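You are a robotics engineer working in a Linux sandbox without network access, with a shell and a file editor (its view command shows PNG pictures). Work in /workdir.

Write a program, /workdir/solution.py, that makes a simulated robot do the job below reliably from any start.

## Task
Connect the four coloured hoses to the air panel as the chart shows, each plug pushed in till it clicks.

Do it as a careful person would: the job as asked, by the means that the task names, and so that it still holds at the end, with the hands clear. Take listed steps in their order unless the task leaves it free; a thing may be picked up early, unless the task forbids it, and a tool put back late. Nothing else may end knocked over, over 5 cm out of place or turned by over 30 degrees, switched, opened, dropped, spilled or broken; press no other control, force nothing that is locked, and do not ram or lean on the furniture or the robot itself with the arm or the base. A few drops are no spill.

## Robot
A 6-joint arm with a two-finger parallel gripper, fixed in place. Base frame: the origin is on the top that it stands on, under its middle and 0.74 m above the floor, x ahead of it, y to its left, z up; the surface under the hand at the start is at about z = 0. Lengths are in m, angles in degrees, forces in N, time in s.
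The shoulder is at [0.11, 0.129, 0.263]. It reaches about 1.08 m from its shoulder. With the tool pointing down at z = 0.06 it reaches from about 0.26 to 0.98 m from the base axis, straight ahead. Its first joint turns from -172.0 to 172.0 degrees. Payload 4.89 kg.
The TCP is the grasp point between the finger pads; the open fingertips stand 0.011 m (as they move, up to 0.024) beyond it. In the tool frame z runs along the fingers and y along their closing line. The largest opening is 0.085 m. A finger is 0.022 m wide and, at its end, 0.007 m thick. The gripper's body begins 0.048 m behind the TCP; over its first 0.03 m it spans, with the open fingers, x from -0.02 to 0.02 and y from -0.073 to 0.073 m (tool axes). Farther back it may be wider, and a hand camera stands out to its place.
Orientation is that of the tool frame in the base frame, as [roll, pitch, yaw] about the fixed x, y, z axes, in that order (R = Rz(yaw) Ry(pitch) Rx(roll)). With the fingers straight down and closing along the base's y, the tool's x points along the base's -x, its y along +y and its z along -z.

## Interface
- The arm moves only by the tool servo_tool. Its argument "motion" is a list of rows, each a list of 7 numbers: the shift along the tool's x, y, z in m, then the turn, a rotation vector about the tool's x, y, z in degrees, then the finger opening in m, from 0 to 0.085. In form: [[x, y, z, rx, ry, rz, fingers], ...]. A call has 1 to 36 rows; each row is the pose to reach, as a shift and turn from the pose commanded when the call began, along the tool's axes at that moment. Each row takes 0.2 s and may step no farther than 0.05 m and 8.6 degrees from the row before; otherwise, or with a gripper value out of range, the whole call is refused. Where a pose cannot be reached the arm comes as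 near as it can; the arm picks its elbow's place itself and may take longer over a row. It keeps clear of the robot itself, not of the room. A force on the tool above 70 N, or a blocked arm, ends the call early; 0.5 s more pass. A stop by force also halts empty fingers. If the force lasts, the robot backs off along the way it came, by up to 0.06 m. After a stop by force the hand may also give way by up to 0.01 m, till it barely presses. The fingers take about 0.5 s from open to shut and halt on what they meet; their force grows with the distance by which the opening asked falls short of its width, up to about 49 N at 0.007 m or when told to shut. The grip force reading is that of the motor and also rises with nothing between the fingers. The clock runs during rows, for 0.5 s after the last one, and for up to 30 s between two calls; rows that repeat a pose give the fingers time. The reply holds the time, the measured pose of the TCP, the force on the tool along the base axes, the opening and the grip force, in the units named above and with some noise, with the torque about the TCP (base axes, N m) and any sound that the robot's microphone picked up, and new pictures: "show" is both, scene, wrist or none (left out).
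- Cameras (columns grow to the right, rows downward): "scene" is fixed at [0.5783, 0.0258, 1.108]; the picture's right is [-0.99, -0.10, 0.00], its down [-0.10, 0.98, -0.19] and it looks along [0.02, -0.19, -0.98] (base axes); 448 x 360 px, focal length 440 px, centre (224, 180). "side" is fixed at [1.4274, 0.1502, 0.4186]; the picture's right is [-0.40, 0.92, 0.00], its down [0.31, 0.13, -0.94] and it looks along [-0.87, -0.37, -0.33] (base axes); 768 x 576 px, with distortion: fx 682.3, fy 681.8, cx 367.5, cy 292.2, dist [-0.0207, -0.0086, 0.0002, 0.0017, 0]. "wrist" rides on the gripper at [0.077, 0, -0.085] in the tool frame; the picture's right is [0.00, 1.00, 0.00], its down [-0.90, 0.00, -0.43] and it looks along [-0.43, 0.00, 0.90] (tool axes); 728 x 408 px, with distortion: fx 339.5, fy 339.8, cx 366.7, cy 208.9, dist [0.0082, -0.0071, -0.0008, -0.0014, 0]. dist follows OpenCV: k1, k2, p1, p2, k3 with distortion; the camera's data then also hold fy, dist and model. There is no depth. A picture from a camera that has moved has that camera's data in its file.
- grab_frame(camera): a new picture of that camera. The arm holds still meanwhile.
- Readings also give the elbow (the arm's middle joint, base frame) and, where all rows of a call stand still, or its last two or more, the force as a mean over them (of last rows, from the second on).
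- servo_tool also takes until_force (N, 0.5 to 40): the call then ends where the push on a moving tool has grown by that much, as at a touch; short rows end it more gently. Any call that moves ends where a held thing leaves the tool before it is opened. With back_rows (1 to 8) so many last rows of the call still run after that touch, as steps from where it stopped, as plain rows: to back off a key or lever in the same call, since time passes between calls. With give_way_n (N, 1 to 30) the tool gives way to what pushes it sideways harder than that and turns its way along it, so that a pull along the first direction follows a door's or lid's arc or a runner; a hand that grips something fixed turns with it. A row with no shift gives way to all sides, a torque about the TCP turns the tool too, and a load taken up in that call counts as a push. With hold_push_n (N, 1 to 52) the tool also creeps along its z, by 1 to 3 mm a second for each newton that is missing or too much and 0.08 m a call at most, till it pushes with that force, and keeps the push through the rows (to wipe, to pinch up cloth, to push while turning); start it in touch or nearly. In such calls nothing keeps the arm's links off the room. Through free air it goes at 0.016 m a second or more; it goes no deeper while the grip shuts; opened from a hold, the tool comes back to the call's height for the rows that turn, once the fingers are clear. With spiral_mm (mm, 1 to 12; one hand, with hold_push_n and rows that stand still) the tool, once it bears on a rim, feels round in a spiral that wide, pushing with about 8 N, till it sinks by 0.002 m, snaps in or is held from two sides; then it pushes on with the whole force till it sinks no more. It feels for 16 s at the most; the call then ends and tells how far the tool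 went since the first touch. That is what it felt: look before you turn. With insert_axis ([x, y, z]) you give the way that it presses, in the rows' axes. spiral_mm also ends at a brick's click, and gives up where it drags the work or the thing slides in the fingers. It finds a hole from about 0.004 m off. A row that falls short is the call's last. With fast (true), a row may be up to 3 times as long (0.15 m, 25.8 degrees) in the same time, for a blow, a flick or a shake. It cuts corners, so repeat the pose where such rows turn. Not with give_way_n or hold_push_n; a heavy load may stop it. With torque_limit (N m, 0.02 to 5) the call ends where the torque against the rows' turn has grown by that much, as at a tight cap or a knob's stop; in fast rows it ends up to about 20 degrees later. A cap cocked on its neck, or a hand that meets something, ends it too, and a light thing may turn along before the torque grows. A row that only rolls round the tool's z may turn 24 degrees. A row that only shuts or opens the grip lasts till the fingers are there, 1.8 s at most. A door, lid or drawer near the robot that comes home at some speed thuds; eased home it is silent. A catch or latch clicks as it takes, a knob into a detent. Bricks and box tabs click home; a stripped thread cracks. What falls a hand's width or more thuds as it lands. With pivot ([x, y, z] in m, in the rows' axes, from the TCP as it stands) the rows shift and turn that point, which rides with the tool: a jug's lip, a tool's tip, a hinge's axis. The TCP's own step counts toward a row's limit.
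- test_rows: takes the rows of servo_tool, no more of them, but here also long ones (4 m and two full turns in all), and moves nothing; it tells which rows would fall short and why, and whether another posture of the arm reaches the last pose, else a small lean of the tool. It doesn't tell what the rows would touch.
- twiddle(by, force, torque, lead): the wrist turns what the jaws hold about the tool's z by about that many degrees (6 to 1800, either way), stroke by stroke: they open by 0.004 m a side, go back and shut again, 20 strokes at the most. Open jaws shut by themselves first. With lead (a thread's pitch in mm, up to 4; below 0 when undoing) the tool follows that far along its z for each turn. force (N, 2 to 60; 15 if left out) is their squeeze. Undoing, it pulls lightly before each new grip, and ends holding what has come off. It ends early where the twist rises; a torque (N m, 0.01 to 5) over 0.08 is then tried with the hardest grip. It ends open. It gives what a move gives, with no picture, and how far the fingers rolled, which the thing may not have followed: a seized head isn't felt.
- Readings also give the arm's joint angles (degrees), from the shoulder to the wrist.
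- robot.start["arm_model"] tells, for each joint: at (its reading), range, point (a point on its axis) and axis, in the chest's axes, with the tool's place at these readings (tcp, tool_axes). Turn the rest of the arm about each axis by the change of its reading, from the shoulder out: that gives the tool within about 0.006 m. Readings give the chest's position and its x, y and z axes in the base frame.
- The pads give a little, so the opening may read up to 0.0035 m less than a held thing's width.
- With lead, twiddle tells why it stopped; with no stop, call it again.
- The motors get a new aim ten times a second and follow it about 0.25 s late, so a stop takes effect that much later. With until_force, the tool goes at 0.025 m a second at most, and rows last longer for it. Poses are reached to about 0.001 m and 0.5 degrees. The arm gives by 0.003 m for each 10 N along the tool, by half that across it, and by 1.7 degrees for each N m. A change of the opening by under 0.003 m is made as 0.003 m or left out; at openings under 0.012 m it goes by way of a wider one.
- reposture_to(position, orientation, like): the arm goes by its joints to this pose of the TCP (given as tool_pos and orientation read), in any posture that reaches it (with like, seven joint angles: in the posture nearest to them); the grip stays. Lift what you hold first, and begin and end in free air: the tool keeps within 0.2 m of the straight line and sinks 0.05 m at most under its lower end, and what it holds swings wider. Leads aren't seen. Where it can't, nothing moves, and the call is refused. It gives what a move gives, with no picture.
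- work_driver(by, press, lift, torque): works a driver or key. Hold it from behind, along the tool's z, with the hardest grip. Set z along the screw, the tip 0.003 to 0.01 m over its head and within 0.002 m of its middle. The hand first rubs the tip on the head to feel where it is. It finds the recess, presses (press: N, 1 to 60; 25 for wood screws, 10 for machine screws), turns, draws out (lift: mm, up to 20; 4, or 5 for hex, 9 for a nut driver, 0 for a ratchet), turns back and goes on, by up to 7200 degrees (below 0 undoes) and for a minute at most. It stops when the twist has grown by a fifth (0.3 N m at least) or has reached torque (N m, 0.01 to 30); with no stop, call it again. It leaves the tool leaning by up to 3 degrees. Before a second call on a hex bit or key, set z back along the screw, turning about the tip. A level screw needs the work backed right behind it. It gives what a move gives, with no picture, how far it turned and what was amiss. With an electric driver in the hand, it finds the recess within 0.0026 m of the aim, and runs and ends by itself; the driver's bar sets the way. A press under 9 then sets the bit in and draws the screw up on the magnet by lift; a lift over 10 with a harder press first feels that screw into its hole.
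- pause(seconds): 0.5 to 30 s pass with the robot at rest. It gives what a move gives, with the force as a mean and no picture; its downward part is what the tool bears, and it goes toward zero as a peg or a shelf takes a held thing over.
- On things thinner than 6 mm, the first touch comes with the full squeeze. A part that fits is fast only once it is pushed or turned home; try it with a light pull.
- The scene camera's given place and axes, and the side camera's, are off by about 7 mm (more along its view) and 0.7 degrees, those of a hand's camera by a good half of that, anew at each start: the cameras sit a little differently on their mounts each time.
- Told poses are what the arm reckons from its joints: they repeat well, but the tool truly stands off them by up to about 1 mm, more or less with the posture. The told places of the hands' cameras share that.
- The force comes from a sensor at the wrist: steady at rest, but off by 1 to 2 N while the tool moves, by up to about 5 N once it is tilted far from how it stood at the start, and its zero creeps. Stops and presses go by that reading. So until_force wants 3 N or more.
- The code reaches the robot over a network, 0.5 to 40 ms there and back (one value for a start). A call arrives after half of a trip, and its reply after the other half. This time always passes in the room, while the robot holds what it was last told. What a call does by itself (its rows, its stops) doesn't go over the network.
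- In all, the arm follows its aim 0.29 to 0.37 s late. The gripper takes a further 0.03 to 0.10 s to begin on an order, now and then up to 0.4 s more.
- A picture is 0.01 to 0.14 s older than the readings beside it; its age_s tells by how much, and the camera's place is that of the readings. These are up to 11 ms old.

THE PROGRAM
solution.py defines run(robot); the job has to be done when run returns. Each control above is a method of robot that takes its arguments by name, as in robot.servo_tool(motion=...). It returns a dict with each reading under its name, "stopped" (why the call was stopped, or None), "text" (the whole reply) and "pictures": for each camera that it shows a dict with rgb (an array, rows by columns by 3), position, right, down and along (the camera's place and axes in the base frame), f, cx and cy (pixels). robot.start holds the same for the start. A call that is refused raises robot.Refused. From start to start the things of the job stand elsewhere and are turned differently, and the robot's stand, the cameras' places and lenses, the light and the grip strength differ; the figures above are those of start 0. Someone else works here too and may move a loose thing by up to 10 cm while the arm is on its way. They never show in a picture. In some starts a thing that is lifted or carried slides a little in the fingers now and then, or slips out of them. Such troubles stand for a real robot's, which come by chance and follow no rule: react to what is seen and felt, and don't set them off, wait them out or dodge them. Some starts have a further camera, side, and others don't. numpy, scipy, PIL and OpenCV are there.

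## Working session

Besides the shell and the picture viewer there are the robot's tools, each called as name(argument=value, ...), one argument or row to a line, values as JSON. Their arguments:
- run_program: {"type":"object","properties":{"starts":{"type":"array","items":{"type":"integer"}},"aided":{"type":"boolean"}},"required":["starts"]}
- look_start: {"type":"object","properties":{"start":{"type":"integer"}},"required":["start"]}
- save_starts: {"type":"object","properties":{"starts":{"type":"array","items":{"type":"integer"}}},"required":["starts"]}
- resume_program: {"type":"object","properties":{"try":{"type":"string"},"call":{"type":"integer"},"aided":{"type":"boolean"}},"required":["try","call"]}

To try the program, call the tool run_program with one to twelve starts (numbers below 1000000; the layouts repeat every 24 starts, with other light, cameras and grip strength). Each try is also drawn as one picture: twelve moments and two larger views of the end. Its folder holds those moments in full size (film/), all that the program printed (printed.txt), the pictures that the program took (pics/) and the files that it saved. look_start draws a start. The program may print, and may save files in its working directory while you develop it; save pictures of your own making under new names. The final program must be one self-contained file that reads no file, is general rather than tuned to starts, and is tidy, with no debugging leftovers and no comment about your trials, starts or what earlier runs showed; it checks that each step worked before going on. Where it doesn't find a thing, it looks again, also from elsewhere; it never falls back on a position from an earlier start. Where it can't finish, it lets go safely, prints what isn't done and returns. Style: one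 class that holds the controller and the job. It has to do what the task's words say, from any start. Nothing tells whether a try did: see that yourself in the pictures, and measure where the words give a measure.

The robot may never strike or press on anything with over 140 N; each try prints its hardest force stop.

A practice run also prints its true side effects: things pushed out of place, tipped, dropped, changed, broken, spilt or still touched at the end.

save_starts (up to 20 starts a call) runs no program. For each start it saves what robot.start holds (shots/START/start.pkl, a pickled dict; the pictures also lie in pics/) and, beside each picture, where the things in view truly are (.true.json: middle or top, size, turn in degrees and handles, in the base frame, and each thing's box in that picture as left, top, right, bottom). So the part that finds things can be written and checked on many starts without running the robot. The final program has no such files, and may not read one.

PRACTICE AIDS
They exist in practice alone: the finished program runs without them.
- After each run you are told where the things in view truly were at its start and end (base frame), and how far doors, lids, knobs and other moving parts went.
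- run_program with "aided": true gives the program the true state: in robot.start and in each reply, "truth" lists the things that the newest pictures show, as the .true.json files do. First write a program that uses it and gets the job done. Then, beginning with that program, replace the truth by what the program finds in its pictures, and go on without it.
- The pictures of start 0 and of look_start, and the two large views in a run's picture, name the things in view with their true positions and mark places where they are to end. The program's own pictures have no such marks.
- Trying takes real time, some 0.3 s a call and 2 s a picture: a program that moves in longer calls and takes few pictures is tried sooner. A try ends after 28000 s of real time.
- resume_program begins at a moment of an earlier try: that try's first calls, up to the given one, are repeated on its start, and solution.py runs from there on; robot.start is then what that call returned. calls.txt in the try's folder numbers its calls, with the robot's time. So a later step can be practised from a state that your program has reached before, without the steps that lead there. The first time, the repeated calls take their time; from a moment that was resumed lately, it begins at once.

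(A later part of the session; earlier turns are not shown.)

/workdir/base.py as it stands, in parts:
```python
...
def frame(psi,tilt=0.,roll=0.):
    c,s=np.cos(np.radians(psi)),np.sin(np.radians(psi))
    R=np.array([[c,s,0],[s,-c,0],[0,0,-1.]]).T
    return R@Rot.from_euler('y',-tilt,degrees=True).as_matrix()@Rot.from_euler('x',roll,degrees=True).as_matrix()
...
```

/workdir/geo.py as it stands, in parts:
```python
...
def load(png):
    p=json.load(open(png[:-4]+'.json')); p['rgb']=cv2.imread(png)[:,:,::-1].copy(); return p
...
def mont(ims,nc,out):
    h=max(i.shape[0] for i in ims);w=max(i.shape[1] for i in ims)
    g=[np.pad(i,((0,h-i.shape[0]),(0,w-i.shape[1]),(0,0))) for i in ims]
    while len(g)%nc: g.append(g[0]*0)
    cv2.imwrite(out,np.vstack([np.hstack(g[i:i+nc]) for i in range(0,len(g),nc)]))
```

View /workdir/v/a.png

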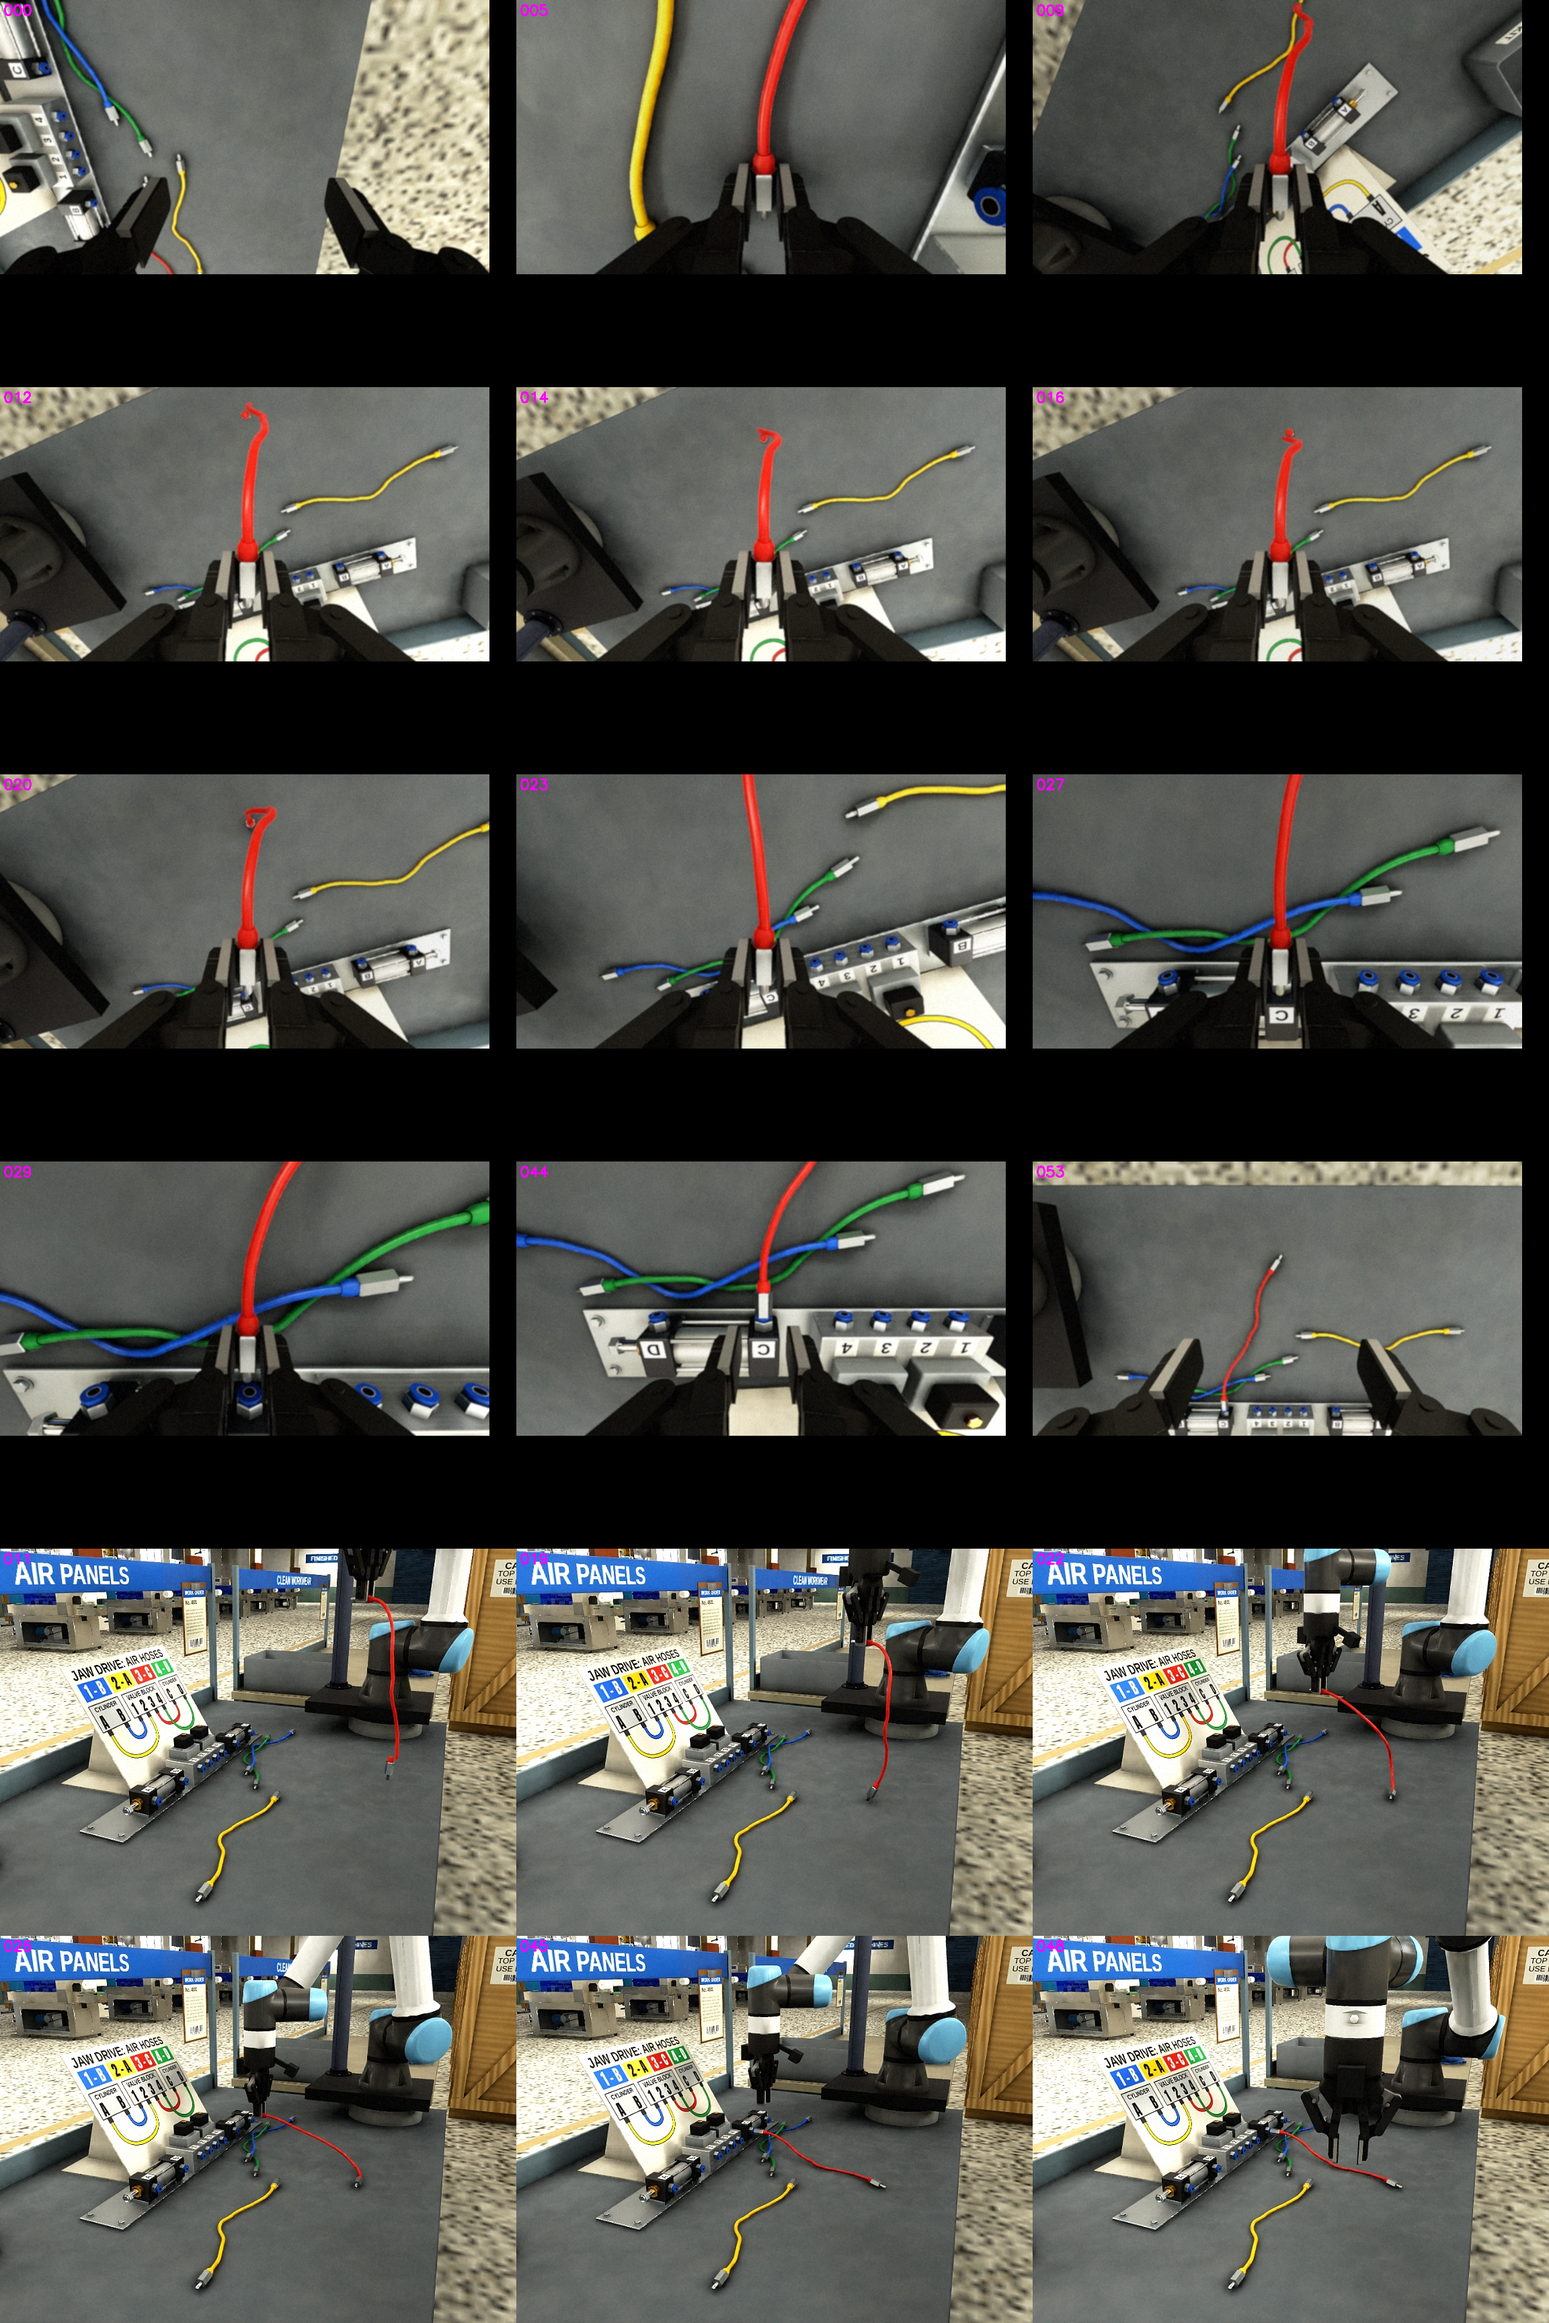

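```bash
cd /workdir; python3 - <<'E'
import cv2,glob
from geo import mont
ims=[]
for f in sorted(glob.glob('runs/004_start0/pics/0??_wrist.png'))[1:]:
    im=cv2.imread(f); cv2.putText(im,f.split('/')[-1][:3],(5,22),0,0.7,(255,0,255),2); ims.append(im)
mont(ims,3,'v/b.png')
E
```

```text
(no output)
```

View /workdir/v/b.png

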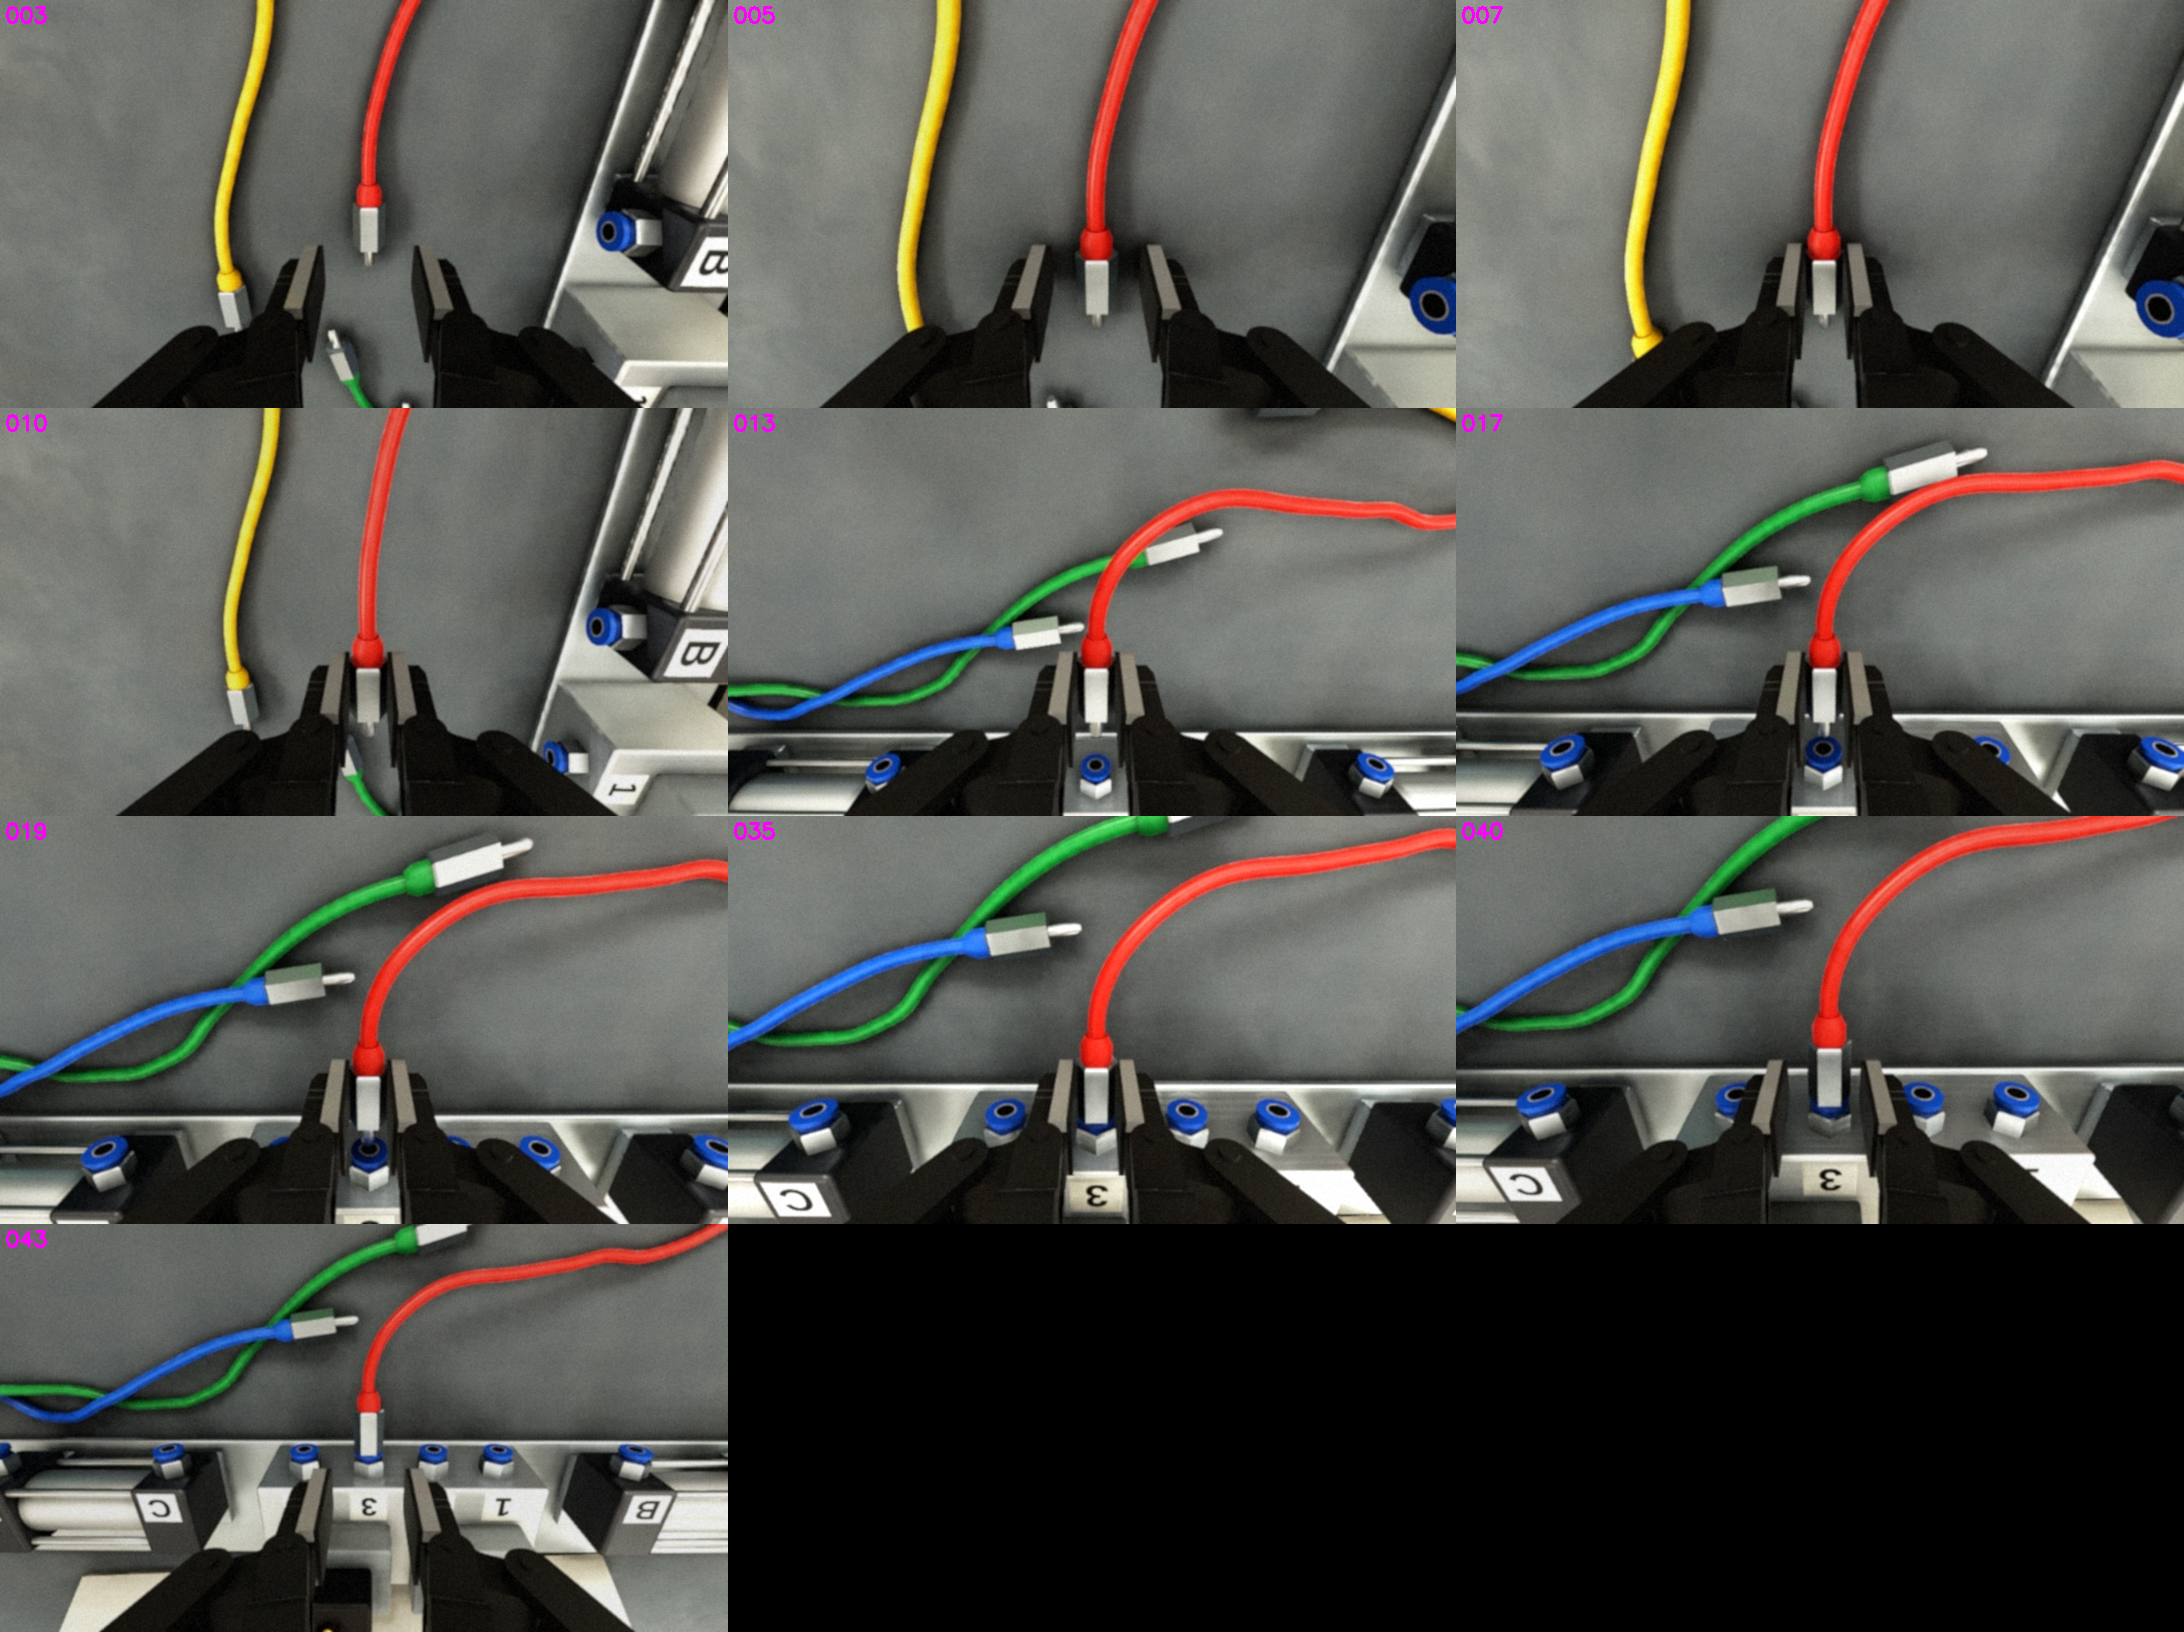

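```bash
mkdir -p /workdir/src; cd /workdir; cat > src/a_head.py <<'E'
"""Connects four coloured hoses to an air panel as the chart behind it shows.

The job is worked out in the panel's frame: its origin lies on the bench, midway between the
ports and in the plane of their faces; u runs along the panel, v out of the ports and z up.
A pose is (u, v, z, heading, tilt) of the TCP. The heading is the bearing of the tool's x axis,
on which side the hand camera sits; a tilt swings the fingers away from that side.
Lengths are in m, angles in degrees and forces in N.
"""
from types import SimpleNamespace

import cv2
import numpy as np
from scipy import ndimage, optimize
from scipy.sparse import csgraph
from scipy.spatial.distance import cdist
from scipy.spatial.transform import Rotation

# The panel. Its ports are listed from left to right, as on the chart.
PORTS = {"A": 0.230, "B": 0.130, "1": 0.054, "2": 0.018,
         "3": -0.018, "4": -0.054, "C": -0.130, "D": -0.230}
PORT_Z = 0.040
OUTWARD = 90.0
# Patches of the panel and the chart as seen from above: |u| from, to, v from, to, brightness.
PANEL_LOOK = [(0, .33, -.112, -.012, 140), (0, .15, -.2, -.135, 230), (0, .076, -.084, -.014, 150),
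              (.117, .243, -.059, -.014, 35), (.143, .217, -.055, -.018, 150),
              (.12, .14, -.034, -.016, 170), (.22, .24, -.034, -.016, 170),
              (.017, .055, -.085, -.045, 25)]

# The hoses.
HUES = {"red": 3.0, "yellow": 48.0, "green": 130.0, "blue": 222.0}

# The arm and the hand.
BASE_AXIS = np.array([0.06, 0.0])
ARM_OFFSET = 0.1336
HIGH = 0.42
WIDE = 0.085
E
cat > src/b_geo.py <<'E'


def wrap(angle):
    """The same angle between -180 and 180 degrees."""
    return (angle + 180.0) % 360.0 - 180.0


def unit(heading):
    return np.array([np.cos(np.radians(heading)), np.sin(np.radians(heading))])


def bearing(vector):
    return np.degrees(np.arctan2(vector[1], vector[0]))


def about_z(angle):
    return Rotation.from_euler("z", angle, degrees=True).as_matrix()


def tool_axes(heading, tilt=0.0):
    return Rotation.from_euler("ZYX", [heading, tilt, 180.0], degrees=True).as_matrix()


def wrist_heading(xy):
    """The heading, in the base frame, at which the wrist is in the middle of its range."""
    arm = np.asarray(xy) - BASE_AXIS
    return 180.0 + bearing(arm) - np.degrees(np.arcsin(min(1.0, ARM_OFFSET / np.hypot(*arm))))


def plane(origin, first, second, along_first, along_second):
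    """A grid of points; its columns run along the first axis and its rows along the second."""
    a, b = np.meshgrid(along_first, along_second)
    return np.asarray(origin) + a[..., None] * np.asarray(first) + b[..., None] * np.asarray(second)


def level_plane(place, z, heading, along, across):
    return plane([*place[:2], z], [*unit(heading), 0], [*unit(heading + 90), 0], along, across)


def make_view(picture, origin=(0, 0, 0), yaw=0.0, mount=np.zeros(6)):
    """A picture with its camera placed in a frame, after correcting how the camera is mounted."""
    left, _, right = np.linalg.svd(np.transpose([picture[k] for k in ("right", "down", "along")]))
    axes = left @ right
    back = about_z(-yaw)
    return SimpleNamespace(
        rgb=picture["rgb"], place=back @ (picture["position"] + axes @ mount[:3] - origin),
        axes=back @ axes @ Rotation.from_rotvec(mount[3:]).as_matrix(),
        focal=np.array([picture["f"], picture.get("fy", picture["f"])]),
        centre=np.array([picture["cx"], picture["cy"]]), lens=picture.get("dist", [0.0] * 5))


def project(view, points):
    """Pixels of points; what lies far outside the field of view gets the pixel (-999, -999)."""
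    local = (np.asarray(points) - view.place) @ view.axes
    x, y = np.moveaxis(local[..., :2] / np.maximum(local[..., 2:], 1e-6), -1, 0)
    k1, k2, p1, p2, k3 = view.lens
    r = x * x + y * y
    gain = 1 + r * (k1 + r * (k2 + r * k3))
    bent = np.stack([x * gain + 2 * p1 * x * y + p2 * (r + 2 * x * x),
                     y * gain + 2 * p2 * x * y + p1 * (r + 2 * y * y)], -1)
    return np.where(r[..., None] < 2.0, bent * view.focal + view.centre, -999.0)


def resample(view, image, points, border=cv2.BORDER_CONSTANT):
    """What an image of this view shows at a grid of points."""
    return cv2.remap(image, project(view, points).astype(np.float32), None, cv2.INTER_LINEAR,
                     borderMode=border)


def blur(image, sigma):
    return cv2.GaussianBlur(np.asarray(image, np.float32), (0, 0), sigma)


def colour_maps(rgb):
    """For each hose colour, how surely each pixel has it; the grey bench gives the white point."""
    image = blur(rgb, 0.6)
    sample = image[::4, ::4].reshape(-1, 3)
    bright, dark = sample.max(1), sample.min(1)
    grey = sample[(dark > 35) & (bright < 200) & (dark > 0.65 * bright)]
    if len(grey) > 100:
        image = image / np.median(grey / grey.mean(1, keepdims=True), 0)
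    hue, saturation, value = cv2.split(cv2.cvtColor(image.astype(np.float32), cv2.COLOR_RGB2HSV))
    vivid = np.clip((saturation - 0.25) / 0.3, 0, 1) * np.clip(saturation * value / 20 - 0.75, 0, 1)
    return {colour: vivid * np.clip((26 - np.abs(wrap(hue - own))) / 8, 0, 1)
            for colour, own in HUES.items()}


def best_matches(maps, templates, turns, pitch, corner):
    """Slides templates over square maps at several turns: (score, offset, turn), best first."""
    middle = (len(maps[0]) - 1) / 2
    found = []
    for turn in turns:
        warp = cv2.getRotationMatrix2D((middle, middle), float(turn), 1)
        score = sum(cv2.matchTemplate(cv2.warpAffine(image, warp, image.shape), template,
                                      cv2.TM_CCORR) for image, template in zip(maps, templates))
        _, best, _, at = cv2.minMaxLoc(score)
        found.append((best, about_z(turn)[:2, :2] @ ((np.array(at) - middle) * pitch - corner), turn))
    return sorted(found, key=lambda match: -match[0])


def guess_panel(view):
    """Likely places and yaws of the panel in a picture from above the bench."""
    def contrast(image):
        return np.tanh(4 * (blur(np.log(image + 12), 0.9) - blur(np.log(image + 12), 5)))

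    pitch = 0.005
    u, v = np.meshgrid(np.arange(-0.38, 0.381, pitch), np.arange(-0.15, 0.04, pitch))
    model = np.full(u.shape, 80.0)
    for u0, u1, v0, v1, brightness in PANEL_LOOK:
        model[(abs(u) >= u0) & (abs(u) <= u1) & (v >= v0) & (v <= v1)] = brightness
    model = contrast(model) - contrast(model).mean()
    chart = ((abs(u) < 0.1) & (v < -0.135)).astype(np.float32)
    middle = view.place + view.axes[:, 2] * view.place[2] / -view.axes[2, 2]
    span = np.arange(-160, 161) * pitch
    top = resample(view, view.rgb.mean(2).astype(np.float32),
                   level_plane(middle, PORT_Z, 0, span, span), cv2.BORDER_REPLICATE)
    white = np.clip(top / np.median(top) - 1.5, 0, 1)
    guesses = []
    for _, offset, yaw in best_matches([contrast(top), white],
                                       [model / (model ** 2).sum(), 0.15 * chart / chart.sum()],
                                       np.arange(-180, 180, 2), pitch, [u[0, 0], v[0, 0]]):
        place = middle[:2] + offset
        if all(np.hypot(*(place - other)) > 0.06 or abs(wrap(yaw - turn)) > 12
               for other, turn in guesses):
            guesses.append((place, float(yaw)))
    return guesses[:3]


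def match_collars(view):
    """Offset and turn of the row of blue port collars from where it is expected, or None."""
    pitch = 0.0015
    span = np.arange(-200, 201) * pitch
    blue = blur(resample(view, colour_maps(view.rgb)["blue"],
                         level_plane((0, 0), PORT_Z, 0, span, span)), 2)
    spots = blue - np.maximum(np.roll(blue, 11, 1), np.roll(blue, -11, 1))
    row = np.zeros((1, 321), np.float32)
    row[0, [160 + round(u / pitch) for u in PORTS.values()]] = 1 / len(PORTS)
    spots[abs(span) > 0.09] = 0
    score, offset, turn = best_matches([np.clip(spots, 0, 0.3) / 0.3], [row],
                                       np.arange(-12, 12.1, 0.4), pitch, [-160 * pitch, 0])[0]
    return (offset, turn) if score > 0.7 else None


def find_hole(view, blue, u, reach):
    """The middle of a port's hole, in the plane of the ports' faces, or None."""
    pitch = 0.0002
    ring = np.arange(-29, 30) * pitch
    radius = np.hypot(*np.meshgrid(ring, ring))
    inside = (radius < 0.0058).astype(np.float32)
    span = np.arange(-29 - round(reach / pitch), 30 + round(reach / pitch)) * pitch
    points = plane((u, 0, PORT_Z), (1, 0, 0), (0, 0, 1), span, span)
    scores = []
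    for image, hole in ((blue, 0.0034), (view.rgb[..., 2].astype(np.float32), 0.0029)):
        patch = resample(view, image, points)
        template = blur(radius > hole, 3)
        template = (template - (template * inside).sum() / inside.sum()) * inside
        count = inside.sum()
        spread = (cv2.matchTemplate(patch ** 2, inside, cv2.TM_CCORR)
                  - cv2.matchTemplate(patch, inside, cv2.TM_CCORR) ** 2 / count)
        floor = count * (0.08 * image.max()) ** 2 + 1e-6
        scores.append(cv2.matchTemplate(patch, template, cv2.TM_CCORR)
                      / np.sqrt(np.maximum(spread, floor) * (template ** 2).sum()))
    _, best, _, (column, row) = cv2.minMaxLoc(scores[0] + scores[1])
    on_edge = min(column, row) == 0 or max(column, row) == len(scores[0]) - 1
    if best < 1.35 or on_edge:
        return None
    return points[row + 29, column + 29]
E
cat > src/c_job.py <<'E'


class HoseJob:
    """Drives the arm and does the job."""

    def __init__(self, robot):
        self.robot = robot
        self.reading = robot.start
        self.opening = WIDE
        self.origin, self.yaw = np.zeros(3), 0.0
        self.mount = np.zeros(6)
        self.aim_place, self.aim_axes = self.measured()

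    # ---- Frames and readings

    def measured(self):
        """The TCP's place and the tool's axes in the base frame."""
        turn = Rotation.from_euler("xyz", self.reading["orientation"], degrees=True)
        return np.array(self.reading["tool_pos"]), turn.as_matrix()

    def to_base(self, point):
        return self.origin + about_z(self.yaw) @ point

    def to_panel(self, point):
        return about_z(-self.yaw) @ (point - self.origin)

    def tcp(self):
        return self.to_panel(self.measured()[0])

    def force(self):
        return about_z(-self.yaw) @ self.reading["contact_force"]

    def wrist_angle(self, place, heading):
        """How far from the middle of its range the wrist stands at a place and heading."""
        return wrap(wrist_heading(self.to_base([*place[:2], 0])[:2]) - self.yaw - heading)

    def aim(self):
        """The pose last commanded."""
        heading, tilt, _ = Rotation.from_matrix(self.aim_axes).as_euler("ZYX", degrees=True)
        return np.array([*self.to_panel(self.aim_place), heading - self.yaw, tilt])

    def picture(self, camera="wrist"):
        return self.robot.grab_frame(camera=camera)["pictures"][camera]

    def look(self):
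        return make_view(self.picture(), self.origin, self.yaw, self.mount)

    # ---- Motion

    def row_to(self, pose):
        """The servo row that leads from the commanded pose to this one."""
        turn = self.aim_axes.T @ tool_axes(pose[3] + self.yaw, pose[4])
        return [*map(float, self.aim_axes.T @ (self.to_base(pose[:3]) - self.aim_place)),
                *map(float, Rotation.from_matrix(turn).as_rotvec(degrees=True)), self.opening]

    def path(self, stops, step):
        """Poses through the stops, a row apart, that keep the wrist within its range."""
        poses = [self.aim()]
        for stop in stops:
            start = poses[-1]
            ends = np.array([start, [*stop, 0.0][:5]])
            for end in ends:
                middle = wrist_heading(self.to_base(end[:3])[:2]) - self.yaw
                end[3] = middle - wrap(middle - end[3])
            change = ends[1] - ends[0]
            count = max(np.linalg.norm(change[:3]) / step, np.hypot(*change[3:]) / 7.5, 1)
            poses += list(np.linspace(*ends, int(np.ceil(count - 1e-6)) + 1)[1:])
        return poses[1:]

    def move(self, *stops, step=0.04, settle=0, **options):
        """Goes through the stops; False if a force or an obstacle ended the move early."""
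        poses = self.path(stops, step)
        poses += poses[-1:] * settle
        while poses:
            turned = np.cumsum(np.abs(wrap(np.diff([self.aim()[3]] + [p[3] for p in poses]))))
            count = min(36, np.searchsorted(turned, 170.0))
            batch, poses = poses[:count], poses[count:]
            self.reading = self.robot.servo_tool(motion=[self.row_to(p) for p in batch], **options)
            place, axes = self.measured()
            self.aim_place = self.to_base(batch[-1][:3])
            self.aim_axes = tool_axes(batch[-1][3] + self.yaw, batch[-1][4])
            if self.reading["stopped"]:
                self.aim_place, self.aim_axes = place, axes
                return False
            if np.linalg.norm(self.force()) < 3:
                error = Rotation.from_matrix(self.aim_axes.T @ axes).as_rotvec()
                self.aim_place = self.aim_place + 0.3 * (place - self.aim_place)
                self.aim_axes = self.aim_axes @ Rotation.from_rotvec(0.3 * error).as_matrix()
        return True

    def keep_off_base(self, place, distance=0.36):
        """The place, pushed away from the arm's own base if it is nearer than the distance."""
        base = self.to_panel(np.array([*BASE_AXIS, 0]))[:2]
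        away = np.asarray(place[:2]) - base
        return base + away * max(1.0, distance / np.hypot(*away))

    def look_from(self, u, v, z, heading=OUTWARD, tilt=0.0):
        self.move((*self.keep_off_base((u, v)), z, heading, tilt), settle=1)
        return self.look()

    # ---- The panel and its chart

    def shift_frame(self, offset, turn):
        self.origin = self.to_base([*offset, 0.0])
        self.yaw += turn

    def find_panel(self):
        """Guesses from the scene camera, then makes sure with the hand camera."""
        picture = self.reading["pictures"].get("scene") or self.picture("scene")
        start = self.aim()
        self.move((*start[:2], HIGH, start[3]))
        for aside in ((0.40, 0.35), (0.25, -0.40), None):
            for place, yaw in guess_panel(make_view(picture)):
                self.origin, self.yaw = np.array([*place, 0.0]), yaw
                if not self.in_reach((0, 0.08, 0.40, OUTWARD, 15)):
                    continue
                match = match_collars(self.look_from(0, 0.08, 0.40, tilt=15))
                if match:
                    self.shift_frame(*match)
                    return True
            if aside:
                self.origin, self.yaw = np.zeros(3), 0.0
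                self.move((*aside, HIGH, 180.0))
                picture = self.picture("scene")
        return False

    def in_reach(self, pose):
        return abs(self.wrist_angle(pose, pose[3])) < 170 and np.hypot(*self.to_base(pose[:3])[:2]) < 0.95

    def measure_panel(self):
        """Fits the panel's pose and the hand camera's mount to the holes seen from all sides."""
        seen = []
        for pose in ((0, 0.05, 0.17, OUTWARD, 20), (0.15, 0.03, 0.10, OUTWARD + 30, 25),
                     (0.06, 0.02, 0.10, OUTWARD - 40, 20), (0, 0.03, 0.09, OUTWARD, 0),
                     (-0.06, 0.02, 0.10, OUTWARD + 40, 20), (-0.15, 0.03, 0.10, OUTWARD - 30, 25)):
            self.move(pose, settle=2)
            picture = self.picture()
            view = make_view(picture, self.origin, self.yaw, self.mount)
            blue = colour_maps(view.rgb)["blue"]
            for u in PORTS.values():
                hole = find_hole(view, blue, u, 0.012)
                if hole is not None:
                    seen.append((picture, u, project(view, hole)))
            if len(seen) >= 4:
                misfit = self.fit_panel(seen)
        return len(seen) >= 12 and misfit < 1.0

    def fit_panel(self, seen):
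        def residuals(x):
            views = {id(picture): make_view(picture, x[:3], x[3], x[4:]) for picture, _, _ in seen}
            pixels = [project(views[id(picture)], (u, 0, PORT_Z)) - pixel for picture, u, pixel in seen]
            expected = np.r_[x[2] / 0.001, x[4:7] / 0.003, x[7:] / 0.006]
            return np.r_[np.ravel(pixels) / 0.7, expected]

        fit = optimize.least_squares(residuals, np.r_[self.origin, self.yaw, self.mount],
                                     loss="soft_l1", x_scale=[1e-3] * 3 + [0.2] + [2e-3] * 6)
        self.origin, self.yaw, self.mount = fit.x[:3], fit.x[3], fit.x[4:]
        return 0.7 * np.median(np.abs(fit.fun))
E
cat > src/dev1.py <<'E'


import pickle, time
def run(robot):
    j = HoseJob(robot); log = []
    old = j.picture
    def pic(camera="wrist"):
        p = old(camera); log.append((dict(j.reading, pictures=None), p, j.origin.copy(), j.yaw)); return p
    j.picture = pic
    oldfit = j.fit_panel
    def fit(seen):
        m = oldfit(seen); print(len(seen), round(m, 2), np.round(j.origin * 1000, 1), round(j.yaw, 2), np.round(j.mount * 1000, 1)); return m
    j.fit_panel = fit
    t = time.time()
    ok = j.find_panel(); print(ok, j.origin, j.yaw, j.reading['t'])
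    if ok:
        j.look_from(0, 0.02, 0.37, tilt=30)
        print(j.measure_panel())
        j.opening = 0.026
        j.move((-0.15, 0.05, 0.25, 90))
        j.look_from(-0.25, 0.05, 0.42, tilt=-10)
        j.look_from(0, 0.22, 0.42, tilt=-10)
        j.look_from(0.25, 0.05, 0.42, tilt=-10)
    print(j.reading['t'], time.time() - t)
    pickle.dump((log, j.origin, j.yaw, j.mount), open('log.pkl', 'wb'))
E
cat src/a_head.py src/b_geo.py src/c_job.py src/dev1.py > solution.py
python3 - <<'E'
import pickle,time,numpy as np
from solution import *
import base
print(np.abs(tool_axes(37,20)-base.frame(37,20)).max())
for s in list(range(24))+list(range(1000,1020)):
    d=pickle.load(open(f'shots/{s}/start.pkl','rb')); t=time.time()
    g=guess_panel(make_view(d['pictures']['scene'])); print(s,s%24,[(np.round(p,3).tolist(),y) for p,y in g[:2]],round(time.time()-t,2))
log=pickle.load(open('runs/003_start0/log.pkl','rb'))
for rd,o in log:
    if 'wrist' in o['pictures']:
        v=make_view(o['pictures']['wrist'],(0.5498,-0.3101,0),0); b=colour_maps(v.rgb)['blue']
        m=match_collars(v)
        h=[find_hole(v,b,u,0.012) for u in PORTS.values()]
        print(m,' '.join('-' if q is None else '(%.1f,%.1f)'%((q[0]-u)*1000,q[2]*1000-40) for q,u in zip(h,PORTS.values())))
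E
```

```text
1.249000902703301e-16
0 0 [([0.561, -0.3], 0.0), ([0.561, -0.425], -180.0)] 0.64
1 1 [([0.55, -0.342], 0.0), ([0.55, -0.467], -180.0)] 0.63
2 2 [([0.438, -0.374], -44.0), ([0.206, -0.298], 8.0)] 0.64
3 3 [([0.532, -0.3], 0.0), ([0.542, -0.42], -180.0)] 0.65
4 4 [([0.601, -0.329], 0.0), ([0.503, -0.326], 2.0)] 0.67
5 5 [([0.553, -0.292], 2.0), ([0.548, -0.412], -180.0)] 0.72
6 6 [([0.599, -0.362], 0.0), ([0.504, -0.477], -180.0)] 0.73
7 7 [([0.609, -0.351], 0.0), ([0.604, -0.481], -180.0)] 0.7
8 8 [([0.664, 0.086], 58.0), ([0.614, -0.168], 138.0)] 0.72
9 9 [([0.627, -0.252], 0.0), ([0.722, -0.377], -180.0)] 0.7
10 10 [([0.578, -0.21], 0.0), ([0.573, -0.335], -180.0)] 0.7
11 11 [([0.612, -0.352], -2.0), ([0.514, -0.348], 0.0)] 0.68
12 12 [([0.616, -0.288], 0.0), ([0.746, -0.533], -180.0)] 0.7
13 13 [([0.559, -0.301], 0.0), ([0.564, -0.421], -180.0)] 0.7
14 14 [([0.568, -0.298], 0.0), ([0.568, -0.423], -180.0)] 0.74
15 15 [([0.513, -0.339], 0.0), ([0.61, -0.339], -2.0)] 0.72
16 16 [([0.597, -0.364], 0.0), ([0.592, -0.484], -180.0)] 0.71
17 17 [([0.549, -0.264], 4.0), ([0.555, -0.374], -180.0)] 0.69
18 18 [([0.499, -0.332], 0.0), ([0.396, -0.34], 6.0)] 0.71
19 19 [([0.696, -0.299], 2.0), ([0.794, -0.297], 0.0)] 0.7
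20 20 [([0.604, -0.356], 0.0), ([0.599, -0.481], -180.0)] 0.7
21 21 [([0.622, -0.244], 0.0), ([0.617, -0.369], -180.0)] 0.68
22 22 [([0.539, -0.3], 0.0), ([0.282, -0.52], 72.0)] 0.7
23 23 [([0.555, -0.299], 0.0), ([0.55, -0.424], -180.0)] 0.68
1000 16 [([0.632, -0.353], 0.0), ([0.627, -0.473], -180.0)] 0.71
1001 17 [([0.551, -0.241], 0.0), ([0.566, -0.371], -180.0)] 0.67
1002 18 [([0.51, -0.341], 0.0), ([0.5, -0.466], -180.0)] 0.71
1003 19 [([0.601, -0.298], 0.0), ([0.601, -0.418], -180.0)] 0.73
1004 20 [([0.578, -0.355], 0.0), ([0.583, -0.48], -180.0)] 0.69
1005 21 [([0.608, -0.234], 0.0), ([0.603, -0.359], -180.0)] 0.66
1006 22 [([0.549, -0.306], 0.0), ([0.549, -0.431], -180.0)] 0.69
1007 23 [([0.544, -0.309], 0.0), ([0.544, -0.434], -180.0)] 0.71
1008 0 [([0.532, -0.284], 0.0), ([0.532, -0.409], -180.0)] 0.74
1009 1 [([0.542, -0.329], 0.0), ([0.542, -0.454], -180.0)] 0.73
1010 2 [([0.454, -0.391], -46.0), ([0.378, -0.316], -42.0)] 0.66
1011 3 [([0.068, -0.649], 36.0), ([0.469, -0.853], -138.0)] 0.67
1012 4 [([0.604, -0.345], 0.0), ([0.604, -0.47], -180.0)] 0.78
1013 5 [([0.549, -0.305], 0.0), ([0.549, -0.425], -180.0)] 0.74
1014 6 [([0.604, -0.363], 0.0), ([0.599, -0.478], -180.0)] 0.69
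1015 7 [([0.588, -0.351], 0.0), ([0.363, -0.596], 90.0)] 0.69
1016 8 [([0.609, -0.181], 138.0), ([0.952, -0.048], -122.0)] 0.69
1017 9 [([0.593, -0.26], 0.0), ([0.817, -0.518], -96.0)] 0.67
1018 10 [([0.608, -0.213], 2.0), ([0.867, -0.424], -82.0)] 0.68
1019 11 [([0.591, -0.361], -2.0), ([0.586, -0.481], -180.0)] 0.69
(array([ 4.49901308e-03, -9.42408895e-05]), np.float64(-1.1999999999999904)) - - - - - - - -
(array([0.00606151, 0.00287369]), np.float64(-1.1999999999999904)) (0.6,-4.0) (0.0,-4.0) (-0.2,-4.6) (0.0,-4.8) (0.0,-4.8) - - -
(array([ 4.49901308e-03, -9.42408895e-05]), np.float64(-1.1999999999999904)) - (0.6,-5.0) (0.2,-5.0) (0.0,-4.6) (0.0,-4.6) (0.0,-4.6) (-0.2,-4.6) -
(array([-2.99970757e-03,  4.18865410e-05]), np.float64(-0.79999999999999)) - - - (0.2,-4.8) (0.2,-4.8) (-0.2,-4.8) (-0.6,-4.6) (-1.0,-4.2)
None - - - - - (1.2,-4.0) - (-0.2,-4.4)
(array([-4.18824581e-05, -1.49941517e-03]), np.float64(-1.5999999999999908)) - (0.6,-3.2) - (0.0,-3.8) (-0.2,-4.0) - (-0.4,-4.6) -
None (0.2,-4.2) - (-0.6,-5.0) - - - - -
None (0.4,-2.8) - (1.6,-3.0) (2.2,-3.0) - - - -
(array([ 0.00583936, -0.00203762]), np.float64(-5.199999999999994)) - (-1.4,-2.6) (-0.8,-2.6) (-0.6,-2.6) (-0.2,-2.6) (0.2,-2.6) (1.0,-2.6) -
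None - - - - (-1.2,-3.2) (-1.0,-3.2) - (0.4,-3.0)
None - (0.4,-3.8) (0.0,-4.0) (-0.2,-4.0) (-0.2,-4.2) (-0.2,-4.2) - -
None - - (0.2,-4.2) (0.2,-4.2) (0.2,-4.2) (0.2,-4.0) (0.4,-4.0) -
None - - - - - - - -
(array([-0.0015413 , -0.00145753]), np.float64(-1.5999999999999908)) - - (0.2,-4.2) (0.0,-4.4) (-0.2,-4.6) (-0.4,-4.8) - -
None - - - - - - - -
None (1.8,-4.0) - - (0.4,-4.6) (0.2,-4.8) - - (0.2,-5.0)
(array([ 0.00147891, -0.0015208 ]), np.float64(-0.79999999999999)) (1.6,-4.0) (1.0,-4.0) - - - - (-0.2,-4.6) (0.2,-5.0)
None (1.4,-3.6) (0.8,-4.2) - - - - (-0.2,-4.8) (0.0,-5.0)
```

```bash
cd /workdir; python3 - <<'E'
import pickle,time,numpy as np,cv2
from solution import *
from geo import mont
G=pickle.load(open('coarse.pkl','rb'))
T={s:(q[1],q[2],np.degrees(q[3])) for s,q in G.items()}
T[8]=(0.614,-0.168,138);T[1016]=(0.609,-0.181,138);T[1001]=(0.551,-0.241,0)
pickle.dump(T,open('coarseT.pkl','wb'))
ims=[];acc=[]
for s,(x,y,a) in T.items():
    d=pickle.load(open(f'shots/{s}/start.pkl','rb')); v=make_view(d['pictures']['scene'],(x,y,0),a)
    im=resample(v,v.rgb,level_plane((0,0),0.04,0,np.arange(-0.4,0.4,0.00125),np.arange(-0.2,0.08,0.00125)))
    acc.append(im)
    if s in (8,19,17,1011,1016,2,1001): ims.append(im[:,:,::-1])
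ims.append(np.clip(np.mean(acc,0)*1.3,0,255).astype(np.uint8)[:,:,::-1])
mont(ims,2,'v/a.png')
E
```

```text
(no output)
```

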